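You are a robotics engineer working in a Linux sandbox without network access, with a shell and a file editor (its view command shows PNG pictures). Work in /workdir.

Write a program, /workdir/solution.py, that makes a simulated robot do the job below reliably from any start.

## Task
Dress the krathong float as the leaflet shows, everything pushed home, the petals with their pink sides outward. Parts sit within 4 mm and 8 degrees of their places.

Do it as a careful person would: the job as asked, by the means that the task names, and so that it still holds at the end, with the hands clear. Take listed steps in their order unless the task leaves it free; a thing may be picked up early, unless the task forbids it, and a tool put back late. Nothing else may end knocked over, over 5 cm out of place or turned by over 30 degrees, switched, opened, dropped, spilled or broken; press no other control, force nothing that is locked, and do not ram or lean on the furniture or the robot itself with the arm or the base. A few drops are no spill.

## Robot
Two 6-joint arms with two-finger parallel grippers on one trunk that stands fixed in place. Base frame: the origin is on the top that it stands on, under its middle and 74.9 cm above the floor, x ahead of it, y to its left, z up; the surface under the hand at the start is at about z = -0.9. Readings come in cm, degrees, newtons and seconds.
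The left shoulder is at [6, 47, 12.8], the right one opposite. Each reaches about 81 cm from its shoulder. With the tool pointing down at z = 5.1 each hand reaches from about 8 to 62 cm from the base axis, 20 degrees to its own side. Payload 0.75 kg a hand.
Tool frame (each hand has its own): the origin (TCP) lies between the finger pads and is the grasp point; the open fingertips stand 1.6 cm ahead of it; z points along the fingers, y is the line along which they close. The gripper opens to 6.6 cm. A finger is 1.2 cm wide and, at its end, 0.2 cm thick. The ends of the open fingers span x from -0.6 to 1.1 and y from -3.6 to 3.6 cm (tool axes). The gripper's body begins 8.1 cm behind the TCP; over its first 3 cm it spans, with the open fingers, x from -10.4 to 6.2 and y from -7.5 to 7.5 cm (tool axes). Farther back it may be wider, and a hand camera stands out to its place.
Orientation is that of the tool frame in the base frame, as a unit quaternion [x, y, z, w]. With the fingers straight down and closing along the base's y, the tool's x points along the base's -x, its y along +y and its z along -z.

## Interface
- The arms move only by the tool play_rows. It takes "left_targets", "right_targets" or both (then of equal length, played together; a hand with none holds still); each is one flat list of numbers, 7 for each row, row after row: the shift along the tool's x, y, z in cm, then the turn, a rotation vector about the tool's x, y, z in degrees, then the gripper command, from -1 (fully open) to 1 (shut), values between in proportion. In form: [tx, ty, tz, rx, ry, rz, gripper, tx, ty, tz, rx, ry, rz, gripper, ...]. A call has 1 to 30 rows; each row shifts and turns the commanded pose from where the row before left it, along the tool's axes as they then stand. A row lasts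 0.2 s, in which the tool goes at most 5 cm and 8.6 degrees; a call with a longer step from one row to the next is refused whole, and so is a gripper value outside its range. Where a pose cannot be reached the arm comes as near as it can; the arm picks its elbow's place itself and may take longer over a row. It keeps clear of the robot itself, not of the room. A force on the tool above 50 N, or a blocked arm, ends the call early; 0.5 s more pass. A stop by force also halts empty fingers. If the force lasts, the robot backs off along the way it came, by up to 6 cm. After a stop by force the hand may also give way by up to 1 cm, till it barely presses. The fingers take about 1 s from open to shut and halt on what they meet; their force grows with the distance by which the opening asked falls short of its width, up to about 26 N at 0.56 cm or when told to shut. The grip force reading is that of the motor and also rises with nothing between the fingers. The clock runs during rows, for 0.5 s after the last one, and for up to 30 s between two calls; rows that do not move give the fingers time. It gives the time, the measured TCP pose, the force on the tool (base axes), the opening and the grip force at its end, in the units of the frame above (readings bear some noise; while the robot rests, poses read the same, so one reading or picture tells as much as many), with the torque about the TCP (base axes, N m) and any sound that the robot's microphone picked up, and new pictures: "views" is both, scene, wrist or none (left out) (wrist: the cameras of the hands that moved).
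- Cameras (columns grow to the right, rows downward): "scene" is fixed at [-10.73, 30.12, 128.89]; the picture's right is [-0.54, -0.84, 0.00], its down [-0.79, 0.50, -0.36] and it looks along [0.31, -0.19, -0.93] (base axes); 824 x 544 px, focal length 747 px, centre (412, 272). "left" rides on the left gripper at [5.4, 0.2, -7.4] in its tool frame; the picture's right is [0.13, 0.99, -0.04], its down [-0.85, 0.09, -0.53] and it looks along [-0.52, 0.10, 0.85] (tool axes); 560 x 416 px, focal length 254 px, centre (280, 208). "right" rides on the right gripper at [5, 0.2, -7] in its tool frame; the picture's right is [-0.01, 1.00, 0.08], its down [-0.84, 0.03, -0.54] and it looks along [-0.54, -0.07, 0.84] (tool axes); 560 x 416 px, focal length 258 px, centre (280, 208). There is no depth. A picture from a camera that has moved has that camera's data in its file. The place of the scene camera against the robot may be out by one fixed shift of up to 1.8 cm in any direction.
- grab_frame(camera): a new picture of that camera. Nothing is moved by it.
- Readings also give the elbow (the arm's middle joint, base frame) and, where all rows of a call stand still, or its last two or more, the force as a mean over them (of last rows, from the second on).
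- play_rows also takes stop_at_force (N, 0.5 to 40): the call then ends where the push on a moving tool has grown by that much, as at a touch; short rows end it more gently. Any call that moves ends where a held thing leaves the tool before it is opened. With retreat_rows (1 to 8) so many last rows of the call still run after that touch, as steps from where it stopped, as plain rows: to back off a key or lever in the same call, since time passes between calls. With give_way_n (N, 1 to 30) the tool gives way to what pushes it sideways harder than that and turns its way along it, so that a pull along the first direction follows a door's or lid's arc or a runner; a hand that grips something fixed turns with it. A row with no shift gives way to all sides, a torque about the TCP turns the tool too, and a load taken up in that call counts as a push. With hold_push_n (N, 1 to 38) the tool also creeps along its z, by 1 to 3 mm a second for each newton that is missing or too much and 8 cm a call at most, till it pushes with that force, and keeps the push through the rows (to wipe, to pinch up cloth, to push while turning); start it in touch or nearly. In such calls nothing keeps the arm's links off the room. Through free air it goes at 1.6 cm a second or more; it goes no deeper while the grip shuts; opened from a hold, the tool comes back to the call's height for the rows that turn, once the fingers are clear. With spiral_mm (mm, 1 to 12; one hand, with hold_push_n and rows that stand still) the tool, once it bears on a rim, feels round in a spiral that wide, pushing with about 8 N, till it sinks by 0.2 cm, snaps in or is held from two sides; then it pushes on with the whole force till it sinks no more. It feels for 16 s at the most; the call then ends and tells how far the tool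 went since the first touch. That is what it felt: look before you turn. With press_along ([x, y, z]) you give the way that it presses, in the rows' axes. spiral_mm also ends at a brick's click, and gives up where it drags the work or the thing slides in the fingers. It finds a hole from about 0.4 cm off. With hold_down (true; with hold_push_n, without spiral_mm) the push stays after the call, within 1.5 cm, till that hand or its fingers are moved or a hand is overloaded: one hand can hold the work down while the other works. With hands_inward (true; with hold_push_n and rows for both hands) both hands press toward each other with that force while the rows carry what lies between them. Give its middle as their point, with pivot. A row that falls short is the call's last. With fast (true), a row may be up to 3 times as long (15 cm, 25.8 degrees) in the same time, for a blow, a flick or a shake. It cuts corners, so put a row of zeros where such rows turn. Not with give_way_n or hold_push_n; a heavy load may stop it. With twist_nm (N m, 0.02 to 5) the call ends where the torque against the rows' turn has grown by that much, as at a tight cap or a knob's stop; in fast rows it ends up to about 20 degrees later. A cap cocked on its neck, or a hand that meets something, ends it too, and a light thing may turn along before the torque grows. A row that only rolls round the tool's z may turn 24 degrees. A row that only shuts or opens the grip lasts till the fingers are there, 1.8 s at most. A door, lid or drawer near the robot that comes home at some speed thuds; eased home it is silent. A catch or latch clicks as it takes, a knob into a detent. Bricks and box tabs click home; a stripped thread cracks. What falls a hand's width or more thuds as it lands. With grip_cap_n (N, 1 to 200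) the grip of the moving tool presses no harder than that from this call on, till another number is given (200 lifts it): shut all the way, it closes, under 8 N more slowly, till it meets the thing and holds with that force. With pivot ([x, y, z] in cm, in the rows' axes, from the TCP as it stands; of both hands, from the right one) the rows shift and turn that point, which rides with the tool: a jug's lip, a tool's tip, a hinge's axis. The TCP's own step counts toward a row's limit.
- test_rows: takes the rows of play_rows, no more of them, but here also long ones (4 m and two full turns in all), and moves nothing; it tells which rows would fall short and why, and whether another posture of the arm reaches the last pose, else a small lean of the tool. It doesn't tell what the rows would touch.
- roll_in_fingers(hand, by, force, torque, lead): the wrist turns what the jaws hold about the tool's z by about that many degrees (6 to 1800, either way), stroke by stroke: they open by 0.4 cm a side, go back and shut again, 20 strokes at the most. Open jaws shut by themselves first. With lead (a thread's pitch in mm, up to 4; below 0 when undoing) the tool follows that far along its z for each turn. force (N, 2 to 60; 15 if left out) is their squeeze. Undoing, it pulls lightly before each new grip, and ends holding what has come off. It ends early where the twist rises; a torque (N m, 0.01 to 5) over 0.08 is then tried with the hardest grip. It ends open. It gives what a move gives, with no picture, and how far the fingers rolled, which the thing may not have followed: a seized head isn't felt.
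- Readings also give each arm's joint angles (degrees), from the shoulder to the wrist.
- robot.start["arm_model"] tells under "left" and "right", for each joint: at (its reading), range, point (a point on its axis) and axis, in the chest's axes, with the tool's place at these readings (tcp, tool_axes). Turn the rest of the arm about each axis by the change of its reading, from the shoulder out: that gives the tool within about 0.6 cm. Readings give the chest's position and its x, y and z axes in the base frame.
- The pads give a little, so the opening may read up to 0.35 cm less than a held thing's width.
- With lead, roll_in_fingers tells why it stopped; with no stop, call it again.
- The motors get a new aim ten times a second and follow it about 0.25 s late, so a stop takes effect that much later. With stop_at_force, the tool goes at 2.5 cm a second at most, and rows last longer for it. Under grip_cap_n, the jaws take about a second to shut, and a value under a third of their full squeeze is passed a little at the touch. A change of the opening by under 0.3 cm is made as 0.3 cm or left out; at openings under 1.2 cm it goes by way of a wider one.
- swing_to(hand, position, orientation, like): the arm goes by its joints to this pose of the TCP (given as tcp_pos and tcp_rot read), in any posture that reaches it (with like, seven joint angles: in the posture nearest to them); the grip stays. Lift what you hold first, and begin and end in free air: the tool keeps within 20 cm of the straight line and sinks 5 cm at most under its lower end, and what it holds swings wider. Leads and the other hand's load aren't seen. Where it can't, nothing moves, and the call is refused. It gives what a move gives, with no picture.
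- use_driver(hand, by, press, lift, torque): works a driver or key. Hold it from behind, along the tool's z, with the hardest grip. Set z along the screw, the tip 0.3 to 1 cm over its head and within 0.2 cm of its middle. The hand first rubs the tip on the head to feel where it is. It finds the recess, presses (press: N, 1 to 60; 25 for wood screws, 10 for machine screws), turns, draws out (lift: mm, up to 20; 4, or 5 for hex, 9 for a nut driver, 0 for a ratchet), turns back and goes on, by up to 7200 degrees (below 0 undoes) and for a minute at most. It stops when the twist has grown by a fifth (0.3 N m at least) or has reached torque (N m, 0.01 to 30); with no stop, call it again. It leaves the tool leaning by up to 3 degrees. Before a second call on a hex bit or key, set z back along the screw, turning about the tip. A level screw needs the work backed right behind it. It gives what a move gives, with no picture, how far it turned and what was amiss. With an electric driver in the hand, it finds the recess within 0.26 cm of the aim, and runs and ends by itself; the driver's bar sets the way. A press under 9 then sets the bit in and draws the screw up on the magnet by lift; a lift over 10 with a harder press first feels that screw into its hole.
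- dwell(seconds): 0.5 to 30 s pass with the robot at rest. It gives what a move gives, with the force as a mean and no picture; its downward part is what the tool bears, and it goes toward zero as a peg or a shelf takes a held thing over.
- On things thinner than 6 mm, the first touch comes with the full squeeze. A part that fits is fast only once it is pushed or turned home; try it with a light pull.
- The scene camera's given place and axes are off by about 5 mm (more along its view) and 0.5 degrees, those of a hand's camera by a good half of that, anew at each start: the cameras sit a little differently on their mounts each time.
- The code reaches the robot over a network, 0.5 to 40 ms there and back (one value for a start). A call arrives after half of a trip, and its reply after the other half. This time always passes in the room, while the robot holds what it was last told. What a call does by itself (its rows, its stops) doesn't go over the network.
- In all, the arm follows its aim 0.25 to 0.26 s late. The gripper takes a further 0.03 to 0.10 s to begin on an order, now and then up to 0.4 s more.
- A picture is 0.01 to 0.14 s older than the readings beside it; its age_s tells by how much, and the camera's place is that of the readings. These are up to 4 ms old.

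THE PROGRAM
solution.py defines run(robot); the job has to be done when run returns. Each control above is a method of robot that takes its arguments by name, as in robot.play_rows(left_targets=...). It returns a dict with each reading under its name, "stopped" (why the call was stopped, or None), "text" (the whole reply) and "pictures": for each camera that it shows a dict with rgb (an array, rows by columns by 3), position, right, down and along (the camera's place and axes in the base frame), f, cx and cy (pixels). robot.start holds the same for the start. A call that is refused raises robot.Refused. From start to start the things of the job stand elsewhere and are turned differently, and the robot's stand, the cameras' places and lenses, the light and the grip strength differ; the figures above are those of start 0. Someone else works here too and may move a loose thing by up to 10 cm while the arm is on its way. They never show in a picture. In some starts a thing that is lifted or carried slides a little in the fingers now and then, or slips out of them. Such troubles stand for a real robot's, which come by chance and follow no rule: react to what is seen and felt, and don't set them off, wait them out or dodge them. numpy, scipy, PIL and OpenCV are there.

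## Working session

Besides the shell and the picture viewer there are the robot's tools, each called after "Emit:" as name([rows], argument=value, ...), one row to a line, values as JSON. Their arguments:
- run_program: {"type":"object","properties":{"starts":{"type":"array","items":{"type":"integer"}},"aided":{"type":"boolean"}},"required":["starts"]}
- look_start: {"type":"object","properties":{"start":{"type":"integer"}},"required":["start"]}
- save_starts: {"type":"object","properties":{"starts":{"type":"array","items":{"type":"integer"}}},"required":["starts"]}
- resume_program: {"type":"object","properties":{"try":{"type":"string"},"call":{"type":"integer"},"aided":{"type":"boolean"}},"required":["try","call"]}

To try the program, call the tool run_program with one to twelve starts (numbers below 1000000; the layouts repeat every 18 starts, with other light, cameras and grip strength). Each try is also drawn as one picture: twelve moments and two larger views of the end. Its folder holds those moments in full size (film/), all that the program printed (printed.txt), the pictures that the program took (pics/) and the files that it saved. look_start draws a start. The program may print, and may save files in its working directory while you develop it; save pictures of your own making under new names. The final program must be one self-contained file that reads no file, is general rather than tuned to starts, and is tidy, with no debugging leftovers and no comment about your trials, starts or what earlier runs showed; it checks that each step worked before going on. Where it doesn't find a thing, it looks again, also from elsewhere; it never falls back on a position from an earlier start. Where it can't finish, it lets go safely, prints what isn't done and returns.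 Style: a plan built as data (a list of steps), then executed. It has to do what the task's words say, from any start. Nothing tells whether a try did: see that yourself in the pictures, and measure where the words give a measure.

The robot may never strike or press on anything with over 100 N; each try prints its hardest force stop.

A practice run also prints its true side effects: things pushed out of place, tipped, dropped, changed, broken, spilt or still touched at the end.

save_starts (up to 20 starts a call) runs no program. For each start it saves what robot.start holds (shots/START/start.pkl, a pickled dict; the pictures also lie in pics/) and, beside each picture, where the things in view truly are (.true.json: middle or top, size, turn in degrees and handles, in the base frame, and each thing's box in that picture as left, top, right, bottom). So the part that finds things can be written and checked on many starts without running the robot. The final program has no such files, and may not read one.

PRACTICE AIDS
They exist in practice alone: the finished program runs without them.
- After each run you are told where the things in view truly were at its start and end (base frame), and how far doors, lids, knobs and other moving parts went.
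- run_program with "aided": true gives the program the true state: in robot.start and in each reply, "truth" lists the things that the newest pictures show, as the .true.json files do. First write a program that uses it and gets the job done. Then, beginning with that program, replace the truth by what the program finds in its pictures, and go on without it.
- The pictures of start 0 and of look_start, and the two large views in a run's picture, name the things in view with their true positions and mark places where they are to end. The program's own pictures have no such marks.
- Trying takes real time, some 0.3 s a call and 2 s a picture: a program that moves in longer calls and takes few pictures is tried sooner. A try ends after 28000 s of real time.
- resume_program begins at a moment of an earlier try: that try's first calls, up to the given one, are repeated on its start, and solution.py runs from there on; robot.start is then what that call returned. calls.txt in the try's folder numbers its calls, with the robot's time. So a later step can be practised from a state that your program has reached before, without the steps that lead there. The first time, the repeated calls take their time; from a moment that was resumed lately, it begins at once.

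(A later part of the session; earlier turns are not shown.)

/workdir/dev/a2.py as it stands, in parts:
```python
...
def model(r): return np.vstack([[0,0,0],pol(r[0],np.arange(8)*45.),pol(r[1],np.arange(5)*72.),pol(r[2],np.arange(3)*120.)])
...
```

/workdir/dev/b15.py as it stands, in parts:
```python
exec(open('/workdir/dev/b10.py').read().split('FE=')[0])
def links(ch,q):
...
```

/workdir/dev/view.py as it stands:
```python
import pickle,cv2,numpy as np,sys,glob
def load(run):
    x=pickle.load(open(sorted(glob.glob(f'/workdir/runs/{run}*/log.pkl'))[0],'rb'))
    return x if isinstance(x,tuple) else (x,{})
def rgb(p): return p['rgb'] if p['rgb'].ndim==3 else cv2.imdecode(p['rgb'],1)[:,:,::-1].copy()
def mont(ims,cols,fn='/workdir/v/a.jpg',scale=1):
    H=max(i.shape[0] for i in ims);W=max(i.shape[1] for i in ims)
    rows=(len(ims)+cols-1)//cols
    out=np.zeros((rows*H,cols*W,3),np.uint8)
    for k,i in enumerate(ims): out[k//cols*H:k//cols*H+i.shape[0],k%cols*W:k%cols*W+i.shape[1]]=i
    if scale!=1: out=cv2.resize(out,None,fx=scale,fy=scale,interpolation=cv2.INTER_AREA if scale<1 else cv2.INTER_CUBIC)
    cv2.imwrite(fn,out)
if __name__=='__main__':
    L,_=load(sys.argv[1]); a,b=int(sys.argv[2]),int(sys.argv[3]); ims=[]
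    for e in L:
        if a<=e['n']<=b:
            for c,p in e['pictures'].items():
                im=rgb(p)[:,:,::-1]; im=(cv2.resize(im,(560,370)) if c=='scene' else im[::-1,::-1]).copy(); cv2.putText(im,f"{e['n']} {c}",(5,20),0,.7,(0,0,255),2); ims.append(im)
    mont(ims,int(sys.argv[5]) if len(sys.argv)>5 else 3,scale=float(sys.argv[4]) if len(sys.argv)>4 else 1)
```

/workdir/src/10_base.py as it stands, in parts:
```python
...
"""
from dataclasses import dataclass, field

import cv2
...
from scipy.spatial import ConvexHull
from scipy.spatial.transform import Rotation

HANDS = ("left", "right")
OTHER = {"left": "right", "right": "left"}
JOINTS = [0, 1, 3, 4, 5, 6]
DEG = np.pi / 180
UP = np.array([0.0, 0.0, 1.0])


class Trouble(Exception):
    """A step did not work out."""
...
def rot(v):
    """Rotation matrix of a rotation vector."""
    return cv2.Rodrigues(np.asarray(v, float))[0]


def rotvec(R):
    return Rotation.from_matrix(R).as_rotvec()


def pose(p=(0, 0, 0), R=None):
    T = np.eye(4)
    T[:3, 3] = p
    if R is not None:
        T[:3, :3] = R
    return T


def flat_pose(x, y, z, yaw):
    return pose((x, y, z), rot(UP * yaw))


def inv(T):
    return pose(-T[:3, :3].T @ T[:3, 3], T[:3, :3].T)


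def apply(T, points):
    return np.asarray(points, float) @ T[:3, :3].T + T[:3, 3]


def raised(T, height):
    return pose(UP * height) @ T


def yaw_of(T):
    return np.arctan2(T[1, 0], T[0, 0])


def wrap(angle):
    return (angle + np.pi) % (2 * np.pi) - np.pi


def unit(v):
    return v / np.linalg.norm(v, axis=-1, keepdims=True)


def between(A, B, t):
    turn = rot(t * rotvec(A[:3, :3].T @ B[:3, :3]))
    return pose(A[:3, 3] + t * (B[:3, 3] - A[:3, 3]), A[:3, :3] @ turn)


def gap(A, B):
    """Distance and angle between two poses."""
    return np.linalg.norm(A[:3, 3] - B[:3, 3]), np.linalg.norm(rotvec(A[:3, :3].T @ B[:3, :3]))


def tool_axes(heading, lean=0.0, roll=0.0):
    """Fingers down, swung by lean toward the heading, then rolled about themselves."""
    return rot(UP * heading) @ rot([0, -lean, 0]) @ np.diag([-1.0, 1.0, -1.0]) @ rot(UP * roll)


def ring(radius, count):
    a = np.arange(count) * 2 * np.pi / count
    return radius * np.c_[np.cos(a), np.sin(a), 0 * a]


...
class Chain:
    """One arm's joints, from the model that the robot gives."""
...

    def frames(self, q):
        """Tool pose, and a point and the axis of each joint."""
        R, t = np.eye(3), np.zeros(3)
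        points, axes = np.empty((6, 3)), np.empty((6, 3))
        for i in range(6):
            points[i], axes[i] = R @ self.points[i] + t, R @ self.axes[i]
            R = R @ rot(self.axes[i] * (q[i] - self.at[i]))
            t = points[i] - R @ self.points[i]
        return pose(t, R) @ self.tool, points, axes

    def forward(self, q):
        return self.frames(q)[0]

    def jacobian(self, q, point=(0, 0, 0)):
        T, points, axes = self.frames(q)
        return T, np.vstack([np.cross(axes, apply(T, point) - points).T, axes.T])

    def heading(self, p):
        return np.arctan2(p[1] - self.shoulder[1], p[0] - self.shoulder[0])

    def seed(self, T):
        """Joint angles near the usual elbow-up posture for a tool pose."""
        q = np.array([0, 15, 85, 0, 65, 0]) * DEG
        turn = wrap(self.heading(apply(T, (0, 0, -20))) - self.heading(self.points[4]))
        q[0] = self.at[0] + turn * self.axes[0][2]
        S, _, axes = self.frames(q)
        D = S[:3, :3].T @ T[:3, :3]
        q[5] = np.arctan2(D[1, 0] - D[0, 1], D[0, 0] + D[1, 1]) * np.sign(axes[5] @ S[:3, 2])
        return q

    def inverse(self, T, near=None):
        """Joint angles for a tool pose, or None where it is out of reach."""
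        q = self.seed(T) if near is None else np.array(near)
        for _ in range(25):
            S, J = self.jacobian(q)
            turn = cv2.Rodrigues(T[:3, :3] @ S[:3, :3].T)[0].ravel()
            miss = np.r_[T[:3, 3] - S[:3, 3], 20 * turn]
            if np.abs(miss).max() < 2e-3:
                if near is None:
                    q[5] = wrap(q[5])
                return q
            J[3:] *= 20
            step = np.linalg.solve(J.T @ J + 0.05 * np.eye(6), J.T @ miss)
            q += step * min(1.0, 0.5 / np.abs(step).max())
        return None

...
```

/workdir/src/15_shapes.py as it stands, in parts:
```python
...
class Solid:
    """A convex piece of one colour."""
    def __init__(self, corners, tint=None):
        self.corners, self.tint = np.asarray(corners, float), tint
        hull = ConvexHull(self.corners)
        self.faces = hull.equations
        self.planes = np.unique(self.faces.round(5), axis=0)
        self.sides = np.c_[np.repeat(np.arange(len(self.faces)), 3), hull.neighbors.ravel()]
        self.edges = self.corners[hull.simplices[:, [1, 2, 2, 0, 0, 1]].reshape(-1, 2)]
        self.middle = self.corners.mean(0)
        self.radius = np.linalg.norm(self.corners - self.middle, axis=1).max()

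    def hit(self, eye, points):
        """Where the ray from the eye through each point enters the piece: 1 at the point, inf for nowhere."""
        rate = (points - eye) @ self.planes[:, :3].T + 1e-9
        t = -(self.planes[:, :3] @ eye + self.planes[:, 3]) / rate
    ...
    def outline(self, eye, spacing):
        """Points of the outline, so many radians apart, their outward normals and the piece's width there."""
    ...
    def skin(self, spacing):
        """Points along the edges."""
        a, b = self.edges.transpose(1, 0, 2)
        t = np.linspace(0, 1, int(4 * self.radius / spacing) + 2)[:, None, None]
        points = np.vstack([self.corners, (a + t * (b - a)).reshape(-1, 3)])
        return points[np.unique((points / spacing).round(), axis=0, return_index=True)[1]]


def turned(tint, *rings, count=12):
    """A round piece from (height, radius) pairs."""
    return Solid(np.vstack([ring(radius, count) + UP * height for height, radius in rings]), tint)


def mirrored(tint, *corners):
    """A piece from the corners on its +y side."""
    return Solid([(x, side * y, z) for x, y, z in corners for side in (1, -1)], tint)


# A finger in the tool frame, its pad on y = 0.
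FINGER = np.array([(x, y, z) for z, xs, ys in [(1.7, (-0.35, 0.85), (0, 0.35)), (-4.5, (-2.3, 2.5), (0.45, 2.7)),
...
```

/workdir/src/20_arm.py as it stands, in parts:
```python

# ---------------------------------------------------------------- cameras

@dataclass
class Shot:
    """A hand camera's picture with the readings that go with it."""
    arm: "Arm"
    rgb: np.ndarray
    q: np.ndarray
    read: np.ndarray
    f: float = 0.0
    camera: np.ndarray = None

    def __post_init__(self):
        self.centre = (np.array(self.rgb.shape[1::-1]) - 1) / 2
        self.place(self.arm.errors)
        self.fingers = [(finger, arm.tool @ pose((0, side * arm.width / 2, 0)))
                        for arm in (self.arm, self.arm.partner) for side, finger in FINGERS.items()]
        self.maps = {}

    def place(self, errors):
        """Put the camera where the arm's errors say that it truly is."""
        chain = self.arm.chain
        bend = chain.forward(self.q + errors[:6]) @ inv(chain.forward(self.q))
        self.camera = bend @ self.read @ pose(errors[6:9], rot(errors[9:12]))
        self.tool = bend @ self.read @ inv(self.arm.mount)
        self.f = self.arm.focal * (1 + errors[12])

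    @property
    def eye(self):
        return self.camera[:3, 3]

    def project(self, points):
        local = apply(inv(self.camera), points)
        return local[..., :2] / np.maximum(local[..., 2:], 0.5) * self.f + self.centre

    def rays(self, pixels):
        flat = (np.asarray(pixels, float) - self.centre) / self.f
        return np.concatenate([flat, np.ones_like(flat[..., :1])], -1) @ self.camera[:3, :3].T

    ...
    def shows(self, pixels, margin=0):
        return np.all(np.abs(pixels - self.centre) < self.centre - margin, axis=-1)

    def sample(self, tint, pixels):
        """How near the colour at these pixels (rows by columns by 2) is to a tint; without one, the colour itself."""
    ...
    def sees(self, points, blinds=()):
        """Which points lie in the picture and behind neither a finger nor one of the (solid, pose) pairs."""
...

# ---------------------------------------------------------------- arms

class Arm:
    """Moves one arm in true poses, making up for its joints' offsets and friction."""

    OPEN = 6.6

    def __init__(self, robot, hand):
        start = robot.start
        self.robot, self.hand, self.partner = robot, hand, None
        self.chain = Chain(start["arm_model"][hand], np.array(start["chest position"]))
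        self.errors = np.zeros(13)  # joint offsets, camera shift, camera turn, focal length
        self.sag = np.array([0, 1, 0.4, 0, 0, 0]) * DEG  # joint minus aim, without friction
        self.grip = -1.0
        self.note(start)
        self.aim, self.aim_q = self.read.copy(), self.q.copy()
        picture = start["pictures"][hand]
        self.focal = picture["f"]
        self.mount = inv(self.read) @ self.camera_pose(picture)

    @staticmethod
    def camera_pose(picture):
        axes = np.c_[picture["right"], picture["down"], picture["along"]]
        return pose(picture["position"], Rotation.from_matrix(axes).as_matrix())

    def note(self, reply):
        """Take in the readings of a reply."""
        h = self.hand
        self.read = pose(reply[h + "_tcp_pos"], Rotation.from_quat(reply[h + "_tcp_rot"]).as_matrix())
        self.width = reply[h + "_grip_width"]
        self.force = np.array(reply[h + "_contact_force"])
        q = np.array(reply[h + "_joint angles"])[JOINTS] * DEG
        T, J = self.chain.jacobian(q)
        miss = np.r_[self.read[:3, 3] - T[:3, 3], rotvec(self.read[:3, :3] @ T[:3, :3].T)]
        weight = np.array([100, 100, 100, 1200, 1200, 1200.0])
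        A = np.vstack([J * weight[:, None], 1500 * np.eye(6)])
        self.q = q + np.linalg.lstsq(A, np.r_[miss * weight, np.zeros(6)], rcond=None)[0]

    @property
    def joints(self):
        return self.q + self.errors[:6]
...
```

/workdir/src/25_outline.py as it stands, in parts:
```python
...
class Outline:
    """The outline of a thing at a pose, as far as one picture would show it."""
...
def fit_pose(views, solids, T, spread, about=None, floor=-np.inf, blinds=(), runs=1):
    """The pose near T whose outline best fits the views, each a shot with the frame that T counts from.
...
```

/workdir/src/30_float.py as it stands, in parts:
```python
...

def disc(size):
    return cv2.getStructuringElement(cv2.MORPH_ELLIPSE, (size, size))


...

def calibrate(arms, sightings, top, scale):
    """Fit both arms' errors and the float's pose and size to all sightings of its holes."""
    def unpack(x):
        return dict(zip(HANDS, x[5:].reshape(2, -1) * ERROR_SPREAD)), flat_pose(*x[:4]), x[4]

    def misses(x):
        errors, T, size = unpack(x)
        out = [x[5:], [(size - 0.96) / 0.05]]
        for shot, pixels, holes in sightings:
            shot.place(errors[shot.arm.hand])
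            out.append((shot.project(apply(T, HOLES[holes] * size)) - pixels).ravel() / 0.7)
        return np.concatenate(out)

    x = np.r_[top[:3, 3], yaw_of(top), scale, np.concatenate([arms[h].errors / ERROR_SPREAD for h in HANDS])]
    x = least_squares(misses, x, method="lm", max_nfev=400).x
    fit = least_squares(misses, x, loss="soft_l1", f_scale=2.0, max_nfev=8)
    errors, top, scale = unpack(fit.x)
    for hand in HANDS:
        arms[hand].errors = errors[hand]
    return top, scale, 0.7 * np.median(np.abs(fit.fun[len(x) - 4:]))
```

```bash
cd /workdir && cp -r src old/src2 && python - <<'E'
s=open('src/10_base.py').read()
s=s.replace("from dataclasses import dataclass, field\n","import copy\nimport itertools\nfrom dataclasses import dataclass\nfrom functools import lru_cache\n")
s=s.replace('''def wrap(angle):''','''def bearing(v):
    return np.arctan2(v[1], v[0])


def wrap(angle):''').replace('''def yaw_of(T):
    return np.arctan2(T[1, 0], T[0, 0])


def bearing(v):
    return np.arctan2(v[1], v[0])
''','''def bearing(v):
    return np.arctan2(v[1], v[0])


def yaw_of(T):
    return bearing(T[:, 0])
''')
s=s.replace('''    def frames(self, q):''','''    def bent(self, errors):
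        """This chain with each joint's zero turned and its seat shifted and tilted, a row of seven for each."""
        chain, W = copy.deepcopy(self), np.eye(4)
        for i, (point, axis, error) in enumerate(zip(self.points, self.axes, errors)):
            W = W @ pose(point + error[1:4], rot(error[4:]) @ rot(axis * error[0])) @ pose(-point)
            chain.points[i], chain.axes[i] = apply(W, point), W[:3, :3] @ axis
        chain.tool = W @ self.tool
        return chain

    def frames(self, q):''')
s=s.replace("return np.arctan2(p[1] - self.shoulder[1], p[0] - self.shoulder[0])","return bearing(p - self.shoulder)")
a=s.index("    def inverse(")
s=s[:a]+'''    def stretch(self, T):
        """How far the wrist is from the shoulder at a tool pose."""
        return np.linalg.norm(apply(T, WRIST) - self.shoulder)

    def inverse(self, T, near=None):
        """Joint angles for a tool pose, or None where it is out of reach."""
        if self.stretch(T) > 59:
            return None
        q = self.seed(T) if near is None else np.array(near)
        for _ in range(25):
            S, J = self.jacobian(q)
            miss = np.r_[T[:3, 3] - S[:3, 3], 20 * rotvec(T[:3, :3] @ S[:3, :3].T)]
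            if np.abs(miss).max() < 2e-3:
                q[5] = wrap(q[5]) if near is None else q[5]
                margin = (10 if near is None else 3) * DEG
                inside = np.all(q > self.limits[:, 0] + margin) and np.all(q < self.limits[:, 1] - margin)
                return q if inside and q[4] > 7 * DEG + margin else None
            J[3:] *= 20
            step = np.linalg.solve(J.T @ J + 0.05 * np.eye(6), J.T @ miss)
            q += step * min(1.0, 0.5 / np.abs(step).max())
        return None

    def line(self, q, goal):
        """Joint angles along the straight way from a posture to a tool pose, or None where it can't be gone."""
        T = self.forward(q)
        length, angle = gap(T, goal)
        count = int(max(length / 2.0, angle / (6 * DEG))) + 1
        path = [q]
        for i in range(count):
            path.append(self.inverse(between(T, goal, (i + 1) / count), path[-1]))
            if path[-1] is None or np.abs(path[-1] - path[-2]).max() > 30 * DEG:
                return None
        return path[1:]
'''
s=s.replace("apply(T, (0, 0, -20))","apply(T, WRIST)").replace("UP = np.array([0.0, 0.0, 1.0])\n","UP = np.array([0.0, 0.0, 1.0])\nWRIST = np.array([0.0, 0.0, -20.0])  # in the tool frame\nPAD = np.array([0.25, 0.0, 0.7])  # the middle of the pads, in the tool frame\n")
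s=s.replace('''def rotvec(R):
    return Rotation.from_matrix(R).as_rotvec()
''','''def rotvec(R):
    return cv2.Rodrigues(R)[0].ravel()
''')
open('src/10_base.py','w').write(s)

s=open('src/15_shapes.py').read()
s=s.replace('''        self.radius = np.linalg.norm(self.corners - self.middle, axis=1).max()
''','''        self.radius = np.linalg.norm(self.corners - self.middle, axis=1).max()

    def scaled(self, scale):
        return Solid(self.corners * scale, self.tint)
''')
s=s[:s.index("# A finger in the tool")]+'''def box(xs, ys, zs):
    return Solid(list(itertools.product(xs, ys, zs)))


def distances(placed, points):
    """For each (solid, pose) pair, how far the nearest point is from it at the least; below 0 inside."""
    if not len(points):
        return np.full(len(placed), np.inf)
    planes = np.vstack([solid.planes @ inv(T) for solid, T in placed]).astype(np.float32)
    firsts = np.cumsum([0] + [len(solid.planes) for solid, _ in placed[:-1]])
    heights = planes[:, :3] @ points.T.astype(np.float32) + planes[:, 3:]
    return np.array([block.max(0).min() for block in np.split(heights, firsts[1:])])


# The hand in its tool frame: a finger with its pad on y = 0, then rail, motor, two cameras and wrist.
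FINGER = np.array([(x, y, z) for z, xs, ys in [(1.65, (-0.35, 0.85), (0, 0.35)), (-4.5, (-2.3, 2.5), (0.45, 2.6)),
                                                 (-7.0, (-2.5, 2.7), (0.45, 2.6))] for x in xs for y in ys])
FINGERS = {side: Solid(FINGER * [1, side, 1]) for side in (1, -1)}
HAND = [box((-3.6, 3.3), (-7.6, 7.6), (-10, -7)), box((-2.6, 2.6), (-2.6, 2.6), (-16, -10)),
        box((4.2, 6.3), (-0.8, 1.4), (-9.2, -7)), box((-11.6, -3.5), (-2.4, 2.4), (-13.4, -9.5)),
        turned(None, (-15, 3.5), (-19, 5), (-24, 4), count=8)]
HAND_SKIN = np.vstack([solid.skin(3.0) for solid in HAND] + [solid.corners for solid in HAND])
TRUNK = Solid(np.vstack([ring(5.5, 10) + (3, 0, -2), ring(5.5, 10) + (3, 0, 5), ring(4, 10) + (-10, 0, 45)]))


def finger_solids(tool, width):
    return [(finger, tool @ pose((0, side * width / 2, 0))) for side, finger in FINGERS.items()]


# ---------------------------------------------------------------- the kit

# The kit's shapes at full size; its true size is measured on the float.
FLOAT_RADIUS, FLOAT_HEIGHT, RACK_HEIGHT, DEPTH = 10.0, 4.0, 2.6, 2.03
HOLES = np.vstack([np.zeros((1, 3)), ring(8.6, 8), ring(5.2, 5), ring(2.3, 3)])
HOLE_KINDS = ["candle"] + ["petal"] * 8 + ["marigold"] * 5 + ["incense"] * 3
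HOLE_AREAS = np.array([1.14] + [0.43] * 8 + [0.13] * 5 + [0.06] * 3)
ORDER = ("marigold", "petal", "candle", "incense")

# A part's frame starts at its tip, with z along it and x toward a petal's pink side.
PETAL_FOLD = [(-0.4, 2.17, 6.26), (-0.19, 2.17, 6.26), (0.45, 0, 6.26)]
SHAPES = {
    "marigold": [turned("orange", *[(3.8 + 1.5 * np.sin(a), 1.65 * np.cos(a)) for a in np.linspace(-1.3, 1.3, 6)]),
                 turned("green", (2.0, 0.33), (2.75, 0.6), count=8),
                 turned("tan", (0, 0.03), (0.42, 0.18), (2.1, 0.18), count=8)],
    "petal": [mirrored("green", (-0.4, 1.9, 2), (-0.19, 1.9, 2), (0.45, 0.6, 2), (-0.4, 2.75, 4.15),
                       (-0.19, 2.75, 4.15), (0.46, 1.2, 3.8), *PETAL_FOLD),
              mirrored("green", *PETAL_FOLD, (1.03, 0.1, 9.7), (1.27, 0.1, 9.7)),
              mirrored("pink", *[(x, y, z) for x in (0.47, 0.5) for y, z in [(0.47, 2), (0.85, 3.57), (0, 5.2)]]),
              mirrored("tan", *[(x, 0.54, z) for x in (-0.17, 0.17) for z in (0, 2.05)])],
    "candle": [turned("yellow", (0, 0.52), (0.18, 0.61), (9.3, 0.61), (9.95, 0.15))],
    "incense": [turned("purple", (5.23, 0.21), (17.05, 0.21), count=8),
                turned("red", (0, 0.03), (0.35, 0.125), (5.23, 0.125), count=8)],
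}
# Thickness between the pads, grip force in N, and the heights at which the colour is looked for.
TRAITS = {"marigold": (3.2, 10, (3.8,)), "petal": (0.9, 22, (5.8, 6.6, 7.4)),
          "candle": (1.2, 20, (3, 4.5, 6, 7.5, 9)), "incense": (0.45, 20, (6, 7.5, 9, 10.5, 12, 14, 16))}
# Where the pads go (x and z), the tilt of the faces there, and the fingers' leans with their drawbacks.
GRIPS = {"marigold": [(0, 3.85, 0, {25: 0, 35: 0.1, 45: 0.5})],
         "petal": [(0.05, 4.35, 0, {35: 0, 45: 0.3}), (0.33, 7.2, 20, {15: 0.5, 25: 0.4, 35: 0.4, 45: 0.6})],
         "candle": [(0, 7.8, 0, {20: 0.1, 30: 0, 40: 0.3})],
         "incense": [(0, 11.5, 0, {20: 0.1, 30: 0, 40: 0.3}), (0, 14, 0, {20: 0.6, 30: 0.6, 40: 0.8})]}


class Kind:
    """One kind of part at the kit's true size."""

    def __init__(self, name, scale):
        self.name, self.round = name, name != "petal"
        self.holes = [i for i, kind in enumerate(HOLE_KINDS) if kind == name]
        self.solids = [solid.scaled(scale) for solid in SHAPES[name]]
        self.skin = np.vstack([solid.skin(0.8) for solid in self.solids])
        self.length = max(solid.corners[:, 2].max() for solid in self.solids) + 0.4
        self.skin = np.vstack([self.skin, [*self.skin[self.skin[:, 2].argmax(), :2], self.length]])
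        thickness, self.force, heights = TRAITS[name]
        self.thickness, self.core = thickness * scale, np.array(heights) * scale
        self.grips = [(pose((x * scale, 0, z * scale), rot([0, tilt * DEG, 0]) @ tool_axes(side * 90 * DEG, lean * DEG))
                       @ pose(-PAD), drawback)
                      for x, z, tilt, leans in GRIPS[name] for lean, drawback in leans.items()
                      for side in ((0,) if self.round else (1, -1))]
'''
open('src/15_shapes.py','w').write(s)

s=open('src/20_arm.py').read()
mid=s[s.index("    @property\n    def eye"):s.index("# ---------------------------------------------------------------- arms")]
open('src/20_arm.py','w').write('''
# ---------------------------------------------------------------- cameras

def camera_pose(picture):
    axes = np.c_[picture["right"], picture["down"], picture["along"]]
    return pose(picture["position"], Rotation.from_matrix(axes).as_matrix())


class Shot:
    """A hand camera's picture with the readings that go with it."""

    def __init__(self, arm, picture):
        self.arm, self.q, self.rgb, self.maps = arm, arm.q, np.asarray(picture["rgb"]), {}
        self.centre = np.array([picture["cx"], picture["cy"]]) - 0.5
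        self.rest = inv(arm.model.forward(self.q)) @ camera_pose(picture) @ inv(arm.mount)
        self.fingers = finger_solids(arm.tool, arm.width) + finger_solids(arm.partner.tool, arm.partner.width)
        self.place()

    def place(self):
        """Put the camera where the arm's calibration says that it truly was."""
        self.tool = self.arm.chain.forward(self.q) @ self.rest
        self.camera, self.f = self.tool @ self.arm.lens, self.arm.f

'''+mid+'''# ---------------------------------------------------------------- arms

class Arm:
    """Moves one arm in true poses, making up for its joints' errors and friction."""

    OPEN = 6.6

    def __init__(self, robot, hand):
        start = robot.start
        self.robot, self.hand, self.partner = robot, hand, None
        self.model = Chain(start["arm_model"][hand], np.array(start["chest position"]))
        self.side = np.sign(self.model.shoulder[1])
        self.sag = np.array([0, 1, 0.4, 0, 0, 0]) * DEG  # joint minus aim, without friction
        self.grip = -1.0
        self.kind = self.hold = None  # what it holds, and that part's pose in the tool frame
        self.note(start)
        self.aim = self.q
        self.focal = start["pictures"][hand]["f"]
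        self.mount = inv(self.model.forward(self.q)) @ camera_pose(start["pictures"][hand])
        self.assume(np.zeros(49))

    def assume(self, errors):
        """Take these as the errors of the joints, of the camera's seat and of its focal length."""
        self.errors = errors
        self.chain = self.model.bent(errors[:42].reshape(6, 7))
        self.lens = self.mount @ pose(errors[42:45], rot(errors[45:48]))
        self.f = self.focal * (1 + errors[48])

    def note(self, reply):
        """Take in a reply's readings; the tool's pose adds digits to the joint angles."""
        h = self.hand
        self.width = reply[h + "_grip_width"]
        self.force = np.array(reply[h + "_contact_force"])  #D
        q = np.array(reply[h + "_joint angles"])[JOINTS] * DEG
        T, J = self.model.jacobian(q)
        turn = rotvec(Rotation.from_quat(reply[h + "_tcp_rot"]).as_matrix() @ T[:3, :3].T)
        self.q = q + damped_step(J, np.r_[reply[h + "_tcp_pos"] - T[:3, 3], turn], 12, 15)

    @property
    def tool(self):
        return self.chain.forward(self.q)

    def look(self):
        return Shot(self, self.play([], still=2, views="wrist")["pictures"][self.hand])

    def resume(self):
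        """Give the motors a known aim where the arm stands, since rows only count from the last one."""
        self.aim = self.q - self.sag
        T = self.model.forward(self.aim)
        try:
            self.note(self.robot.swing_to(
                hand=self.hand, position=T[:3, 3].tolist(), like=(np.insert(self.aim, 2, 0) / DEG).tolist(),
                orientation=Rotation.from_matrix(T[:3, :3]).as_quat().tolist()))
        except self.robot.Refused:
            self.aim = self.q

    def play(self, aims, still=0, views="none", **options):
        """Lead the motors' aim through these joint angles, one row each."""
        before = self.q
        aims = [self.aim, *aims]
        way = np.sign(aims[-1] - aims[max(len(aims) - 3, 0)])
        aims = aims[1:] + aims[-1:] * still
        for first in range(0, len(aims), 30):
            rows = []
            for q in aims[first:first + 30]:
                step = inv(self.model.forward(self.aim)) @ self.model.forward(q)
                rows += [*step[:3, 3], *(rotvec(step[:3, :3]) / DEG), self.grip]
                self.aim = q
            targets = {self.hand + "_targets": [float(v) for v in rows]}
            reply = self.robot.play_rows(views=views, **targets, **options)
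            self.note(reply)
            if reply["stopped"] or "out of reach" in reply["text"]:
                self.resume()
                raise Trouble("the %s hand was stopped" % self.hand)
        lag, band = self.q - self.aim, self.band(self.q)
        sliding = (self.q - before) * way > 0.1 * DEG
        self.sag = np.where(sliding, lag + way * band, np.clip(self.sag, lag - band, lag + band))
        return reply

    def load(self, q):
        """How far the arm is stretched out, 1 being usual."""
        wrist = self.chain.frames(q)[1][4]
        return (np.hypot(*(wrist - self.chain.shoulder)[:2]) + 10) / 52

    def band(self, q):
        """How far friction lets each joint trail its aim, either way."""
        return np.array([0.1, self.load(q), 0.2, 0.1, 0.08, 0.1]) * DEG

    def follow(self, path, pace=2.5):
        """Go through joint angles, aiming past them by what weight and friction hold back."""
        aims, last = [self.aim], self.q
        side = np.clip((self.aim - self.q + self.sag) / self.band(self.q), -1, 1)
        for q in path:
            side = np.clip(side + (q - last) / (0.2 * DEG), -1, 1)
            self.sag[1] *= self.load(q) / self.load(last)
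            goal, begin = q - self.sag + side * self.band(q), aims[-1]
            length, angle = gap(self.model.forward(begin), self.model.forward(goal))
            count = int(max(length / pace, angle / (6.5 * DEG), np.abs(goal - begin).max() / (7 * DEG))) + 1
            aims += [begin + (goal - begin) * (i + 1) / count for i in range(count)]
            last = q
        if path:
            self.play(aims[1:])

    def go(self, goal, pace=1.2):
        """Move the tool along a straight line."""
        path = self.chain.line(self.q, goal)
        if path is None:
            raise Trouble("the %s hand can't go there" % self.hand)
        self.follow(path, pace)

    def fingers(self, width, force=200):
        """Set the opening; at 0 the fingers shut with the given force."""
        grip = float(np.clip(1 - 2 * width / self.OPEN, -1, 1))
        if grip != self.grip:
            self.grip = grip
            self.play([], still=3, grip_cap_n=force)

    def offset(self, goal, point):
        """Where a tool point is against where it would be with the tool at the goal."""
        return apply(self.tool, point) - apply(goal, point)

    def creep(self, goal, point, rise, gain=0.8):
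        """One small step up or down that steers a tool point toward the goal's plumb line."""
        T, J = self.chain.jacobian(self.q, point)
        turn = rotvec(goal[:3, :3] @ T[:3, :3].T)
        turn *= gain * max(0.0, 1 - 0.7 * DEG / (np.linalg.norm(turn) + 1e-9))
        self.play([self.aim + damped_step(J, np.r_[-gain * self.offset(goal, point)[:2], rise, turn], 6, 1)])
        trace("creep", rise, self.offset(goal, point), self.force, self.width)  #D

    def lower(self, goal, point, height=0.0):
        """Come down in even steps till a tool point is so high above its goal."""
        for _ in range(12):
            left = self.offset(goal, point)[2] - height
            if left < 0.15:
                return
            self.creep(goal, point, -left / np.ceil(left / 0.65))


def damped_step(J, miss, lever, damping):
    """The joint step that best makes up a miss of place and turn, turns counting with the lever."""
    weight = np.array([1, 1, 1, lever, lever, lever])
    A = J * weight[:, None]
    return np.linalg.solve(A.T @ A + damping ** 2 * np.eye(6), A.T @ (miss * weight))
''')

s=open('src/30_float.py').read()
s='''
# ---------------------------------------------------------------- the float's holes

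# How far each joint's zero, seat and tilt, then the camera's seat, tilt and focal length may be off.
ERROR_SPREAD = np.concatenate([[zero * DEG] + [0.08] * 3 + [0.15 * DEG] * 3 for zero in (2.5, 0.6, 0.4, 4, 3, 4)]
                              + [[0.25] * 3 + [0.3 * DEG] * 3 + [0.004]])


'''+s[s.index("def disc"):s.index("def calibrate")]+'''def calibrate(arms, sightings, top, scale):
    """Fit the arms' errors and the float's pose and size to all sightings of its holes.

    Also gives how many pixels each sighting is left off by.
    """
    def misses(x):
        for arm, errors in zip(arms, x[5:].reshape(2, -1) * ERROR_SPREAD):
            if not np.array_equal(errors, arm.errors):
                arm.assume(errors)
                for shot, _, _ in sightings:
                    if shot.arm is arm:
                        shot.place()
        places = apply(flat_pose(*x[:4]), HOLES * x[4])
        return [(shot.project(places[holes]) - pixels).ravel() for shot, pixels, holes in sightings]

    def costs(x, noise):
        off = np.concatenate(misses(x)) / noise
        return np.r_[x[5:], (x[4] - 0.96) / 0.05, off / (1 + (off / 2) ** 2) ** 0.3]

    x = np.r_[top[:3, 3], yaw_of(top), scale, np.concatenate([arm.errors / ERROR_SPREAD for arm in arms])]
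    first = np.median(np.abs(np.concatenate(misses(x))))
    for noise in ([10, 0.25] if first > 3 else [0.25]):
        x = least_squares(costs, x, args=(noise,), max_nfev=8, ftol=1e-3).x
    return flat_pose(*x[:4]), x[4], np.array([np.median(np.abs(off)) for off in misses(x)])
'''
open('src/30_float.py','w').write(s)
E
cat > src/40_room.py <<'E'

# ---------------------------------------------------------------- what is where

@dataclass(eq=False)
class Part:
    kind: Kind
    pose: np.ndarray
    hole: int = None  # the float's hole in which it sits


class Room:
    """The float, the parts and whatever else the hands have to keep clear of."""

    def __init__(self, top, scale):
        self.top, self.scale, self.depth = top, scale, DEPTH * scale
        self.table = top[2, 3] - FLOAT_HEIGHT * scale
        self.rack_top = self.table + RACK_HEIGHT * scale
        self.kinds = {name: Kind(name, scale) for name in ORDER}
        self.float = turned("green", (-FLOAT_HEIGHT, FLOAT_RADIUS), (0, FLOAT_RADIUS), count=32).scaled(scale)
        self.fixtures = {"trunk": TRUNK, "table": box((-200, 200), (-200, 200), (-50, self.table))}
        self.parts = []

    def mouth(self, hole):
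        """A part's pose with its tip on a hole and its x outward."""
        return self.top @ flat_pose(*HOLES[hole] * self.scale, bearing(HOLES[hole]))

    def seat(self, hole):
        return raised(self.mouth(hole), -self.depth)

    def seated(self):
        return {part.hole: part for part in self.parts if part.hole is not None}

    def loose(self, kind):
        return [part for part in self.parts if part.kind is kind and part.hole is None]

    def move_float(self, top):
        for part in self.seated().values():
            part.pose = top @ inv(self.top) @ part.pose
        self.top = top

    def blinds(self, but=None):
        return [(solid, part.pose) for part in self.parts if part is not but for solid in part.kind.solids[:2]]

    def walls(self):
        return [(solid, np.eye(4)) for solid in self.fixtures.values()] + [(self.float, self.top)]


class Space:
    """Tells how much room one arm has in a posture, and finds it ways."""

    def __init__(self, room, arm, parts=None, alone=False):
        self.arm, self.chain, self.walls = arm, arm.chain, room.walls()
        parts = room.parts if parts is None else parts
        self.points = np.vstack([np.zeros((0, 3))] + [apply(part.pose, part.kind.skin) for part in parts])
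        self.other = None
        if not alone:
            other = arm.partner
            T, joints, _ = other.chain.frames(other.q)
            self.other = self.corners(T, other.width), self.links(joints)

    @staticmethod
    def corners(T, width):
        return np.vstack([apply(T, HAND_SKIN)] + [apply(F, finger.corners) for finger, F in finger_solids(T, width)])

    @staticmethod
    def links(joints):
        return np.linspace(joints[2], joints[4], 6)

    def hand_room(self, T, width):
        """The room round the hand at a pose; all but the fingers count with a margin."""
        near = self.points[np.linalg.norm(self.points - apply(T, (-2, 0, -7)), axis=1) < 16]
        margins = [0, 0] + [0.5] * len(HAND)
        solids = finger_solids(T, width) + [(solid, T) for solid in HAND]
        corners = self.corners(T, width)
        return min((distances(solids, near) - margins).min(), distances(self.walls, corners[len(HAND_SKIN):]).min(),
                   distances(self.walls, corners[:len(HAND_SKIN)]).min() - 0.7)

    def room_at(self, q):
        """The room round the arm and what it holds."""
        arm = self.arm
        T, joints, _ = self.chain.frames(q)
        links = self.links(joints)
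        rooms = [self.hand_room(T, arm.width), distances(self.walls, links).min() - 4,
                 cdist(links, self.points).min(initial=np.inf) - 4]
        if arm.kind:
            held = apply(T @ arm.hold, arm.kind.skin)
            rooms += [distances(self.walls, held).min(), cdist(held, self.points).min(initial=np.inf)]
        if self.other is not None:
            corners, other_links = self.other
            own = self.corners(T, arm.width)
            rooms += [cdist(own, corners).min() - 3, cdist(own, other_links).min() - 6,
                      cdist(links, corners).min() - 6, cdist(links, other_links).min() - 10]
        return min(rooms)

    def clear(self, path, need):
        return all(self.room_at(path[i]) > need for i in sorted(range(len(path)), key=lambda i: i % 4))

    def sweep(self, a, b):
        """Postures from one to the other, all joints turning evenly."""
        count = int(np.abs((b - a) * [1, 1, 1, 0.6, 0.6, 0.35]).max() / (2 * DEG)) + 1
        return list(np.linspace(a, b, count + 1)[1:])

    def ways_up(self, q, need):
        """Straight ways from a posture up into free air, shortest first."""
        T, here = self.chain.forward(q), self.room_at(q)
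        ways = [[q]] if here > need else []
        inward = unit((self.chain.shoulder - T[:3, 3]) * [1, 1, 0])
        for direction in (UP, unit(UP + 0.7 * inward), -T[:3, 2]):
            path = [q]
            for height in range(3, 22, 3):
                more = self.chain.line(path[-1], pose(direction * height) @ T)
                if more is None or not self.clear(more, min(0.6 * here, here, need) - 0.05):
                    break
                path = path + more
                if self.room_at(path[-1]) > need:
                    ways.append(path)
            if len(ways) > 3:
                break
        return ways

    def way(self, goal):
        """The legs of a clear way from where the arm stands to a posture, or None."""
        def length(postures):
            return np.linalg.norm(np.diff(postures, axis=0) * [1, 1, 1, 0.5, 0.5, 0.2], axis=1).sum()

        rng = np.random.default_rng(0)
        for need in (2.0, 1.0):
            pairs = sorted(itertools.product(self.ways_up(self.arm.q, need), self.ways_up(goal, need)),
                           key=lambda pair: length(pair[0] + pair[1][::-1]))
            choices = [(out, [], back) for out, back in pairs]
            detours = [(out, [(out[-1] + back[-1]) / 2 + rng.normal([0, -15, 0, 0, 0, 0], 14) * DEG], back)
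                       for out, back in itertools.islice(itertools.cycle(pairs), 150)]
            detours = [d for d in detours if self.chain.inverse(self.chain.forward(d[1][0]), d[1][0]) is not None]
            for out, via, back in choices + sorted(detours, key=lambda d: length(d[0] + d[1] + d[2][::-1])):
                stops = [out[-1], *via, back[-1]]
                across = [self.sweep(a, b) for a, b in zip(stops, stops[1:])]
                if all(self.clear(leg, need) for leg in across):
                    return [out[1:], *across, back[-2::-1]]
        return None


def strain(chain, q):
    """How awkward a posture is."""
    stretch = chain.stretch(chain.forward(q))
    return (max(stretch - 50, 0) / 8) ** 2 + 0.15 * q[3] ** 2 + 0.03 * q[5] ** 2 + max(0.6 - q[4], q[4] - 1.7, 0)


def tightness(room):
    """The drawback of having so little room; inf where it isn't enough."""
    return 0.25 / min(room, 2.5) if room > 0.1 else np.inf
E
sed -i 's/^from scipy.spatial.transform/from scipy.spatial.distance import cdist\nfrom scipy.spatial.transform/' src/10_base.py
cat > src/50_find.py <<'E'

# ---------------------------------------------------------------- finding things

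def mean_match(matches, least=12):
    """The views' mean outline match; 0 where too little of the outline shows."""
    shown = [match.mean() for match in matches if len(match) >= least]
    return float(np.mean(shown)) if shown else 0.0


def colour_votes(shots, kind, points):
    """How much the kind's colour stands out at each point (rows by columns by 3), in the views that show it."""
    piece = kind.solids[0]
    width = np.ptp(piece.corners[:, 1])
    votes = []
    for shot in shots:
        pixels = np.mgrid[:shot.rgb.shape[0], :shot.rgb.shape[1]][::-1].transpose(1, 2, 0)
        size = int(width * shot.f / 18) + 7
        bumps = cv2.morphologyEx(cv2.GaussianBlur(shot.sample(piece.tint, pixels), (0, 0), 0.5 + 0.4 * min(width, 3)),
                                 cv2.MORPH_TOPHAT, np.ones((size, size)))
        bumps = cv2.dilate(bumps, disc(3))
        vote = cv2.remap(bumps / (bumps + 0.4), shot.project(points).astype(np.float32), None, cv2.INTER_LINEAR)
        votes.append(np.where(shot.sees(points.reshape(-1, 3)).reshape(vote.shape), vote + 0.05, 0.25))
    return np.exp(np.log(votes).mean(0))


def peaks(votes, places, count, apart=2.5):
    """The places with the most votes, best first and some way apart."""
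    votes, found = votes.copy(), []
    while len(found) < count and votes.max() > 0.28:
        found.append(places[np.unravel_index(votes.argmax(), votes.shape)])
        votes[np.linalg.norm(places - found[-1], axis=-1) < apart] = 0
    return found


def standing_parts(shots, room, kind, centre, span=28):
    """Poses of the parts of a kind that stand in a rack near a place, best match first."""
    steps = np.arange(-span, span, 0.25)
    places = np.stack(np.meshgrid(centre[0] + steps, centre[1] + steps, room.rack_top - room.depth), -1)[:, :, 0]
    votes = np.mean([colour_votes(shots, kind, places + UP * height) for height in kind.core], axis=0)
    votes[np.linalg.norm((places - room.top[:3, 3])[..., :2], axis=-1) < FLOAT_RADIUS + 1] = 0
    views = [(shot, np.eye(4)) for shot in shots]
    spread = np.array([0.5, 0.5, 0.1, 0.005, 0.005, 1e-4 if kind.round else 0.25])
    found, yaws = [], [0] if kind.round else list(np.arange(8) * 45 * DEG)
    for place in peaks(votes, places, len(kind.holes) + 3):
        fits = []
        for yaw in yaws:
            T, matches = fit_pose(views, kind.solids, flat_pose(*place, yaw), spread, floor=room.rack_top - 0.1)
            fits.append((mean_match(matches) * (sum(len(match) > 11 for match in matches) > 1), T))
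        match, T = max(fits, key=lambda fit: fit[0])
        trace("stand", kind.name, T[:3, 3], yaw_of(T) / DEG, np.array([fit[0] for fit in fits]))  #D
        if match > 0.3:
            found.append((match, T))
    poses = []
    for _, T in sorted(found, key=lambda fit: -fit[0]):
        if all(gap(T, other)[0] > 3.5 for other in poses):
            poses.append(T)
    return poses


def find_leaflet(shots, room):
    """The leaflet's board as a solid, from print that shows in several pictures; None where there is too little."""
    sift, matcher, points = cv2.SIFT_create(), cv2.BFMatcher(), []
    marks = [sift.detectAndCompute(cv2.cvtColor(shot.rgb, cv2.COLOR_RGB2GRAY), None) for shot in shots]
    for (a, (a_at, a_look)), (b, (b_at, b_look)) in itertools.combinations(zip(shots, marks), 2):
        if min(len(a_at), len(b_at)) < 2 or np.linalg.norm(a.eye - b.eye) < 5:
            continue
        for best, second in matcher.knnMatch(a_look, b_look, k=2):
            if best.distance < 0.75 * second.distance:
                u, v = unit(a.rays(a_at[best.queryIdx].pt)), unit(b.rays(b_at[best.trainIdx].pt))
                s, t = np.linalg.lstsq(np.c_[u, -v], b.eye - a.eye, rcond=None)[0]
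                if 8 < s < 70 and u @ v < 0.99 and np.linalg.norm(a.eye + s * u - b.eye - t * v) < 0.3:
                    points.append(a.eye + s * u)
    points = np.array([p for p in points if p[2] > room.top[2, 3] + 1]).reshape(-1, 3)
    if len(points) < 30:
        return None
    a, b, c = np.random.default_rng(0).choice(points, (3, 600))
    normals = unit(np.cross(b - a, c - a) + 1e-9)
    on_plane = np.abs(points @ normals.T - np.sum(a * normals, axis=1)) < 0.4
    points = points[on_plane[:, (on_plane.sum(0) * (np.abs(normals[:, 2]) < 0.75)).argmax()]]
    points = points[(cdist(points, points) < 4).sum(1) > 3]
    if len(points) < 30:
        return None
    middle = points.mean(0)
    front = np.linalg.svd(points - middle, full_matrices=False)[2][2]
    front *= np.sign(front[2])
    along = unit(np.cross(UP, front))
    rise = np.cross(front, along)
    reach = (points - middle) @ along
    board = [middle + along * y + rise * (z - middle[2]) / rise[2]
             for y in (min(reach.min() - 2.5, reach.max() - 39), max(reach.max() + 2.5, reach.min() + 39))
             for z in (room.table, max(room.table + 28, points[:, 2].max() + 3))]
    trace("leaflet", len(points), front, reach.min(), reach.max(), np.array(board).ravel())  #D
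    return Solid(np.vstack([board, [(x, y, room.table) for x, y, _ in board] - front * [2, 2, 0]]))
E
cat > dev/off.py <<'E'
import sys,glob,time; sys.path.insert(0,'/workdir/dev')
from view import *
for _f in sorted(glob.glob('/workdir/src/*.py')): exec(compile(open(_f).read(),_f,'exec'))
np.set_printoptions(suppress=True, precision=2, linewidth=200)
def trace(*a): print(*[round(float(x),2) if isinstance(x,(float,np.floating)) else x for x in a])
def keep(*a,**k): pass
class Fake:
    def __init__(s,start): s.start=start
def dec(e):
    e=dict(e); e['pictures']={c:dict(p,rgb=rgb(p)) for c,p in e['pictures'].items()}; return e
class Log:
    def __init__(s,run):
        s.L,s.ex=load(run); s.arms={h:Arm(Fake(dec(s.L[0])),h) for h in HANDS}
        for h in HANDS:
            e=s.ex['errors'][h]
            if len(e)==13: x=np.zeros(49); x[:42:7]=e[:6]; x[42:]=e[6:]; e=x
            s.arms[h].assume(e); s.arms[h].partner=s.arms[OTHER[h]]
    def arm(s,n,h): a=s.arms[h]; a.note(s.L[n]); return a
    def shot(s,n,h=None):
        h=h or [c for c in s.L[n]['pictures'] if c!='scene'][0]; s.arm(n,OTHER[h]); return Shot(s.arm(n,h),dec(s.L[n])['pictures'][h])
def draw(sh,solids,T,size=360,pad=14,floor=-99,txt='',blinds=()):
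    px=sh.project(apply(T,np.vstack([s.corners for s in solids]))); px=np.clip(px,0,[559,415]); c=(px.max(0)+px.min(0))/2; r=int((px.max(0)-px.min(0)).max()/2+pad); c=c.round()
    im=cv2.getRectSubPix(sh.rgb,(2*r+1,2*r+1),tuple(map(float,c))); k=size/(2*r+1); im=cv2.resize(im,(size,size),interpolation=cv2.INTER_CUBIC)
    im=(255*(im/max(im.max(),1))**.75).astype(np.uint8)[:,:,::-1].copy()
    o=Outline(sh,solids,T,floor,blinds)
    if o.count:
        for p in (sh.project(apply(T,o.points))-c+r+.5)*k-.5: cv2.circle(im,tuple((p*16).astype(int).tolist()),16,(0,0,255) if solids[0].tint=='green' else (255,255,0),-1,cv2.LINE_AA,4)
    im=im[::-1,::-1].copy(); cv2.putText(im,txt,(3,14),0,.45,(255,255,255),1); return im
E
cat > dev/b16.py <<'E'
exec(open('/workdir/dev/off.py').read())
T=[]; trace=lambda *a:T.append(a); ims=[]
for st in (108,115,116,117,118,119,121):
    g=Log(f'012_start{st}'); room=Room(g.ex['top'],g.ex['s']); t0=time.time()
    S={h:[g.shot(n,h) for name,hh,n in g.ex['marks'] if name=='survey' and hh==h] for h in HANDS}
    cal=[g.shot(n) for n in range(1,g.ex['marks'][0][2]) if g.L[n]['pictures']]
    b=find_leaflet(cal+S['left'][:3]+S['right'][:3],room); print(st,T[-1][1:5],room.top[0,3].round(1),round(time.time()-t0))
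    for sh in (S['left'][1],S['right'][2]):
      im=sh.rgb[:,:,::-1].copy()
      for so in (b,TRUNK):
        for x,y in sh.project(so.outline(sh.eye,.02)[0]): cv2.circle(im,(int(x),int(y)),2,(0,0,255),-1)
      ims.append(im[::-1,::-1])
    for k in room.kinds.values():
        h='left' if k.name=='petal' else 'right'; T.clear(); t0=time.time(); P=standing_parts(S[h][:3],room,k,(34,29*g.arms[h].side))
        print('  ',k.name,len(P),np.array([t[4].max() for t in T]),round(time.time()-t0,1),*([np.array([yaw_of(p)/DEG for p in P]).round(),T[0][4]] if h=='left' else []))
mont(ims[:6],3,scale=.8)
E
python dev/b16.py
```

```text
108 (1955, array([-0.86, -0.08,  0.5 ]), np.float64(-17.273821023108198), np.float64(22.23587557432184)) 36.1 3
   marigold 0 [] 0.1
   petal 6 [0.59 0.61 0.65 0.67 0.25 0.62 0.61 0.61 0.59 0.65 0.24] 4.8 [-170. -169. -169. -167. -169. -169.] [0.24 0.21 0.22 0.24 0.59 0.59 0.25 0.29]
   candle 0 [] 0.3
   incense 3 [0.52 0.57 0.5 ] 0.5
115 (2125, array([-0.86,  0.01,  0.51]), np.float64(-19.448800776353455), np.float64(20.946987179327095)) 36.1 4
   marigold 4 [0.52 0.48 0.47 0.55 0.52 0.48 0.55 0.48] 0.3/workdir/src/50_find.py:23: RuntimeWarning: invalid value encountered in log
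  return np.exp(np.log(votes).mean(0))
Traceback (most recent call last):
  File "/workdir/dev/b16.py", line 15, in <module>
    print('  ',k.name,len(P),np.array([t[4].max() for t in T]),round(time.time()-t0,1),*([np.array([yaw_of(p)/DEG for p in P]).round(),T[0][4]] if h=='left' else []))
                                                                                                                                       ~^^^
IndexError: list index out of range
```

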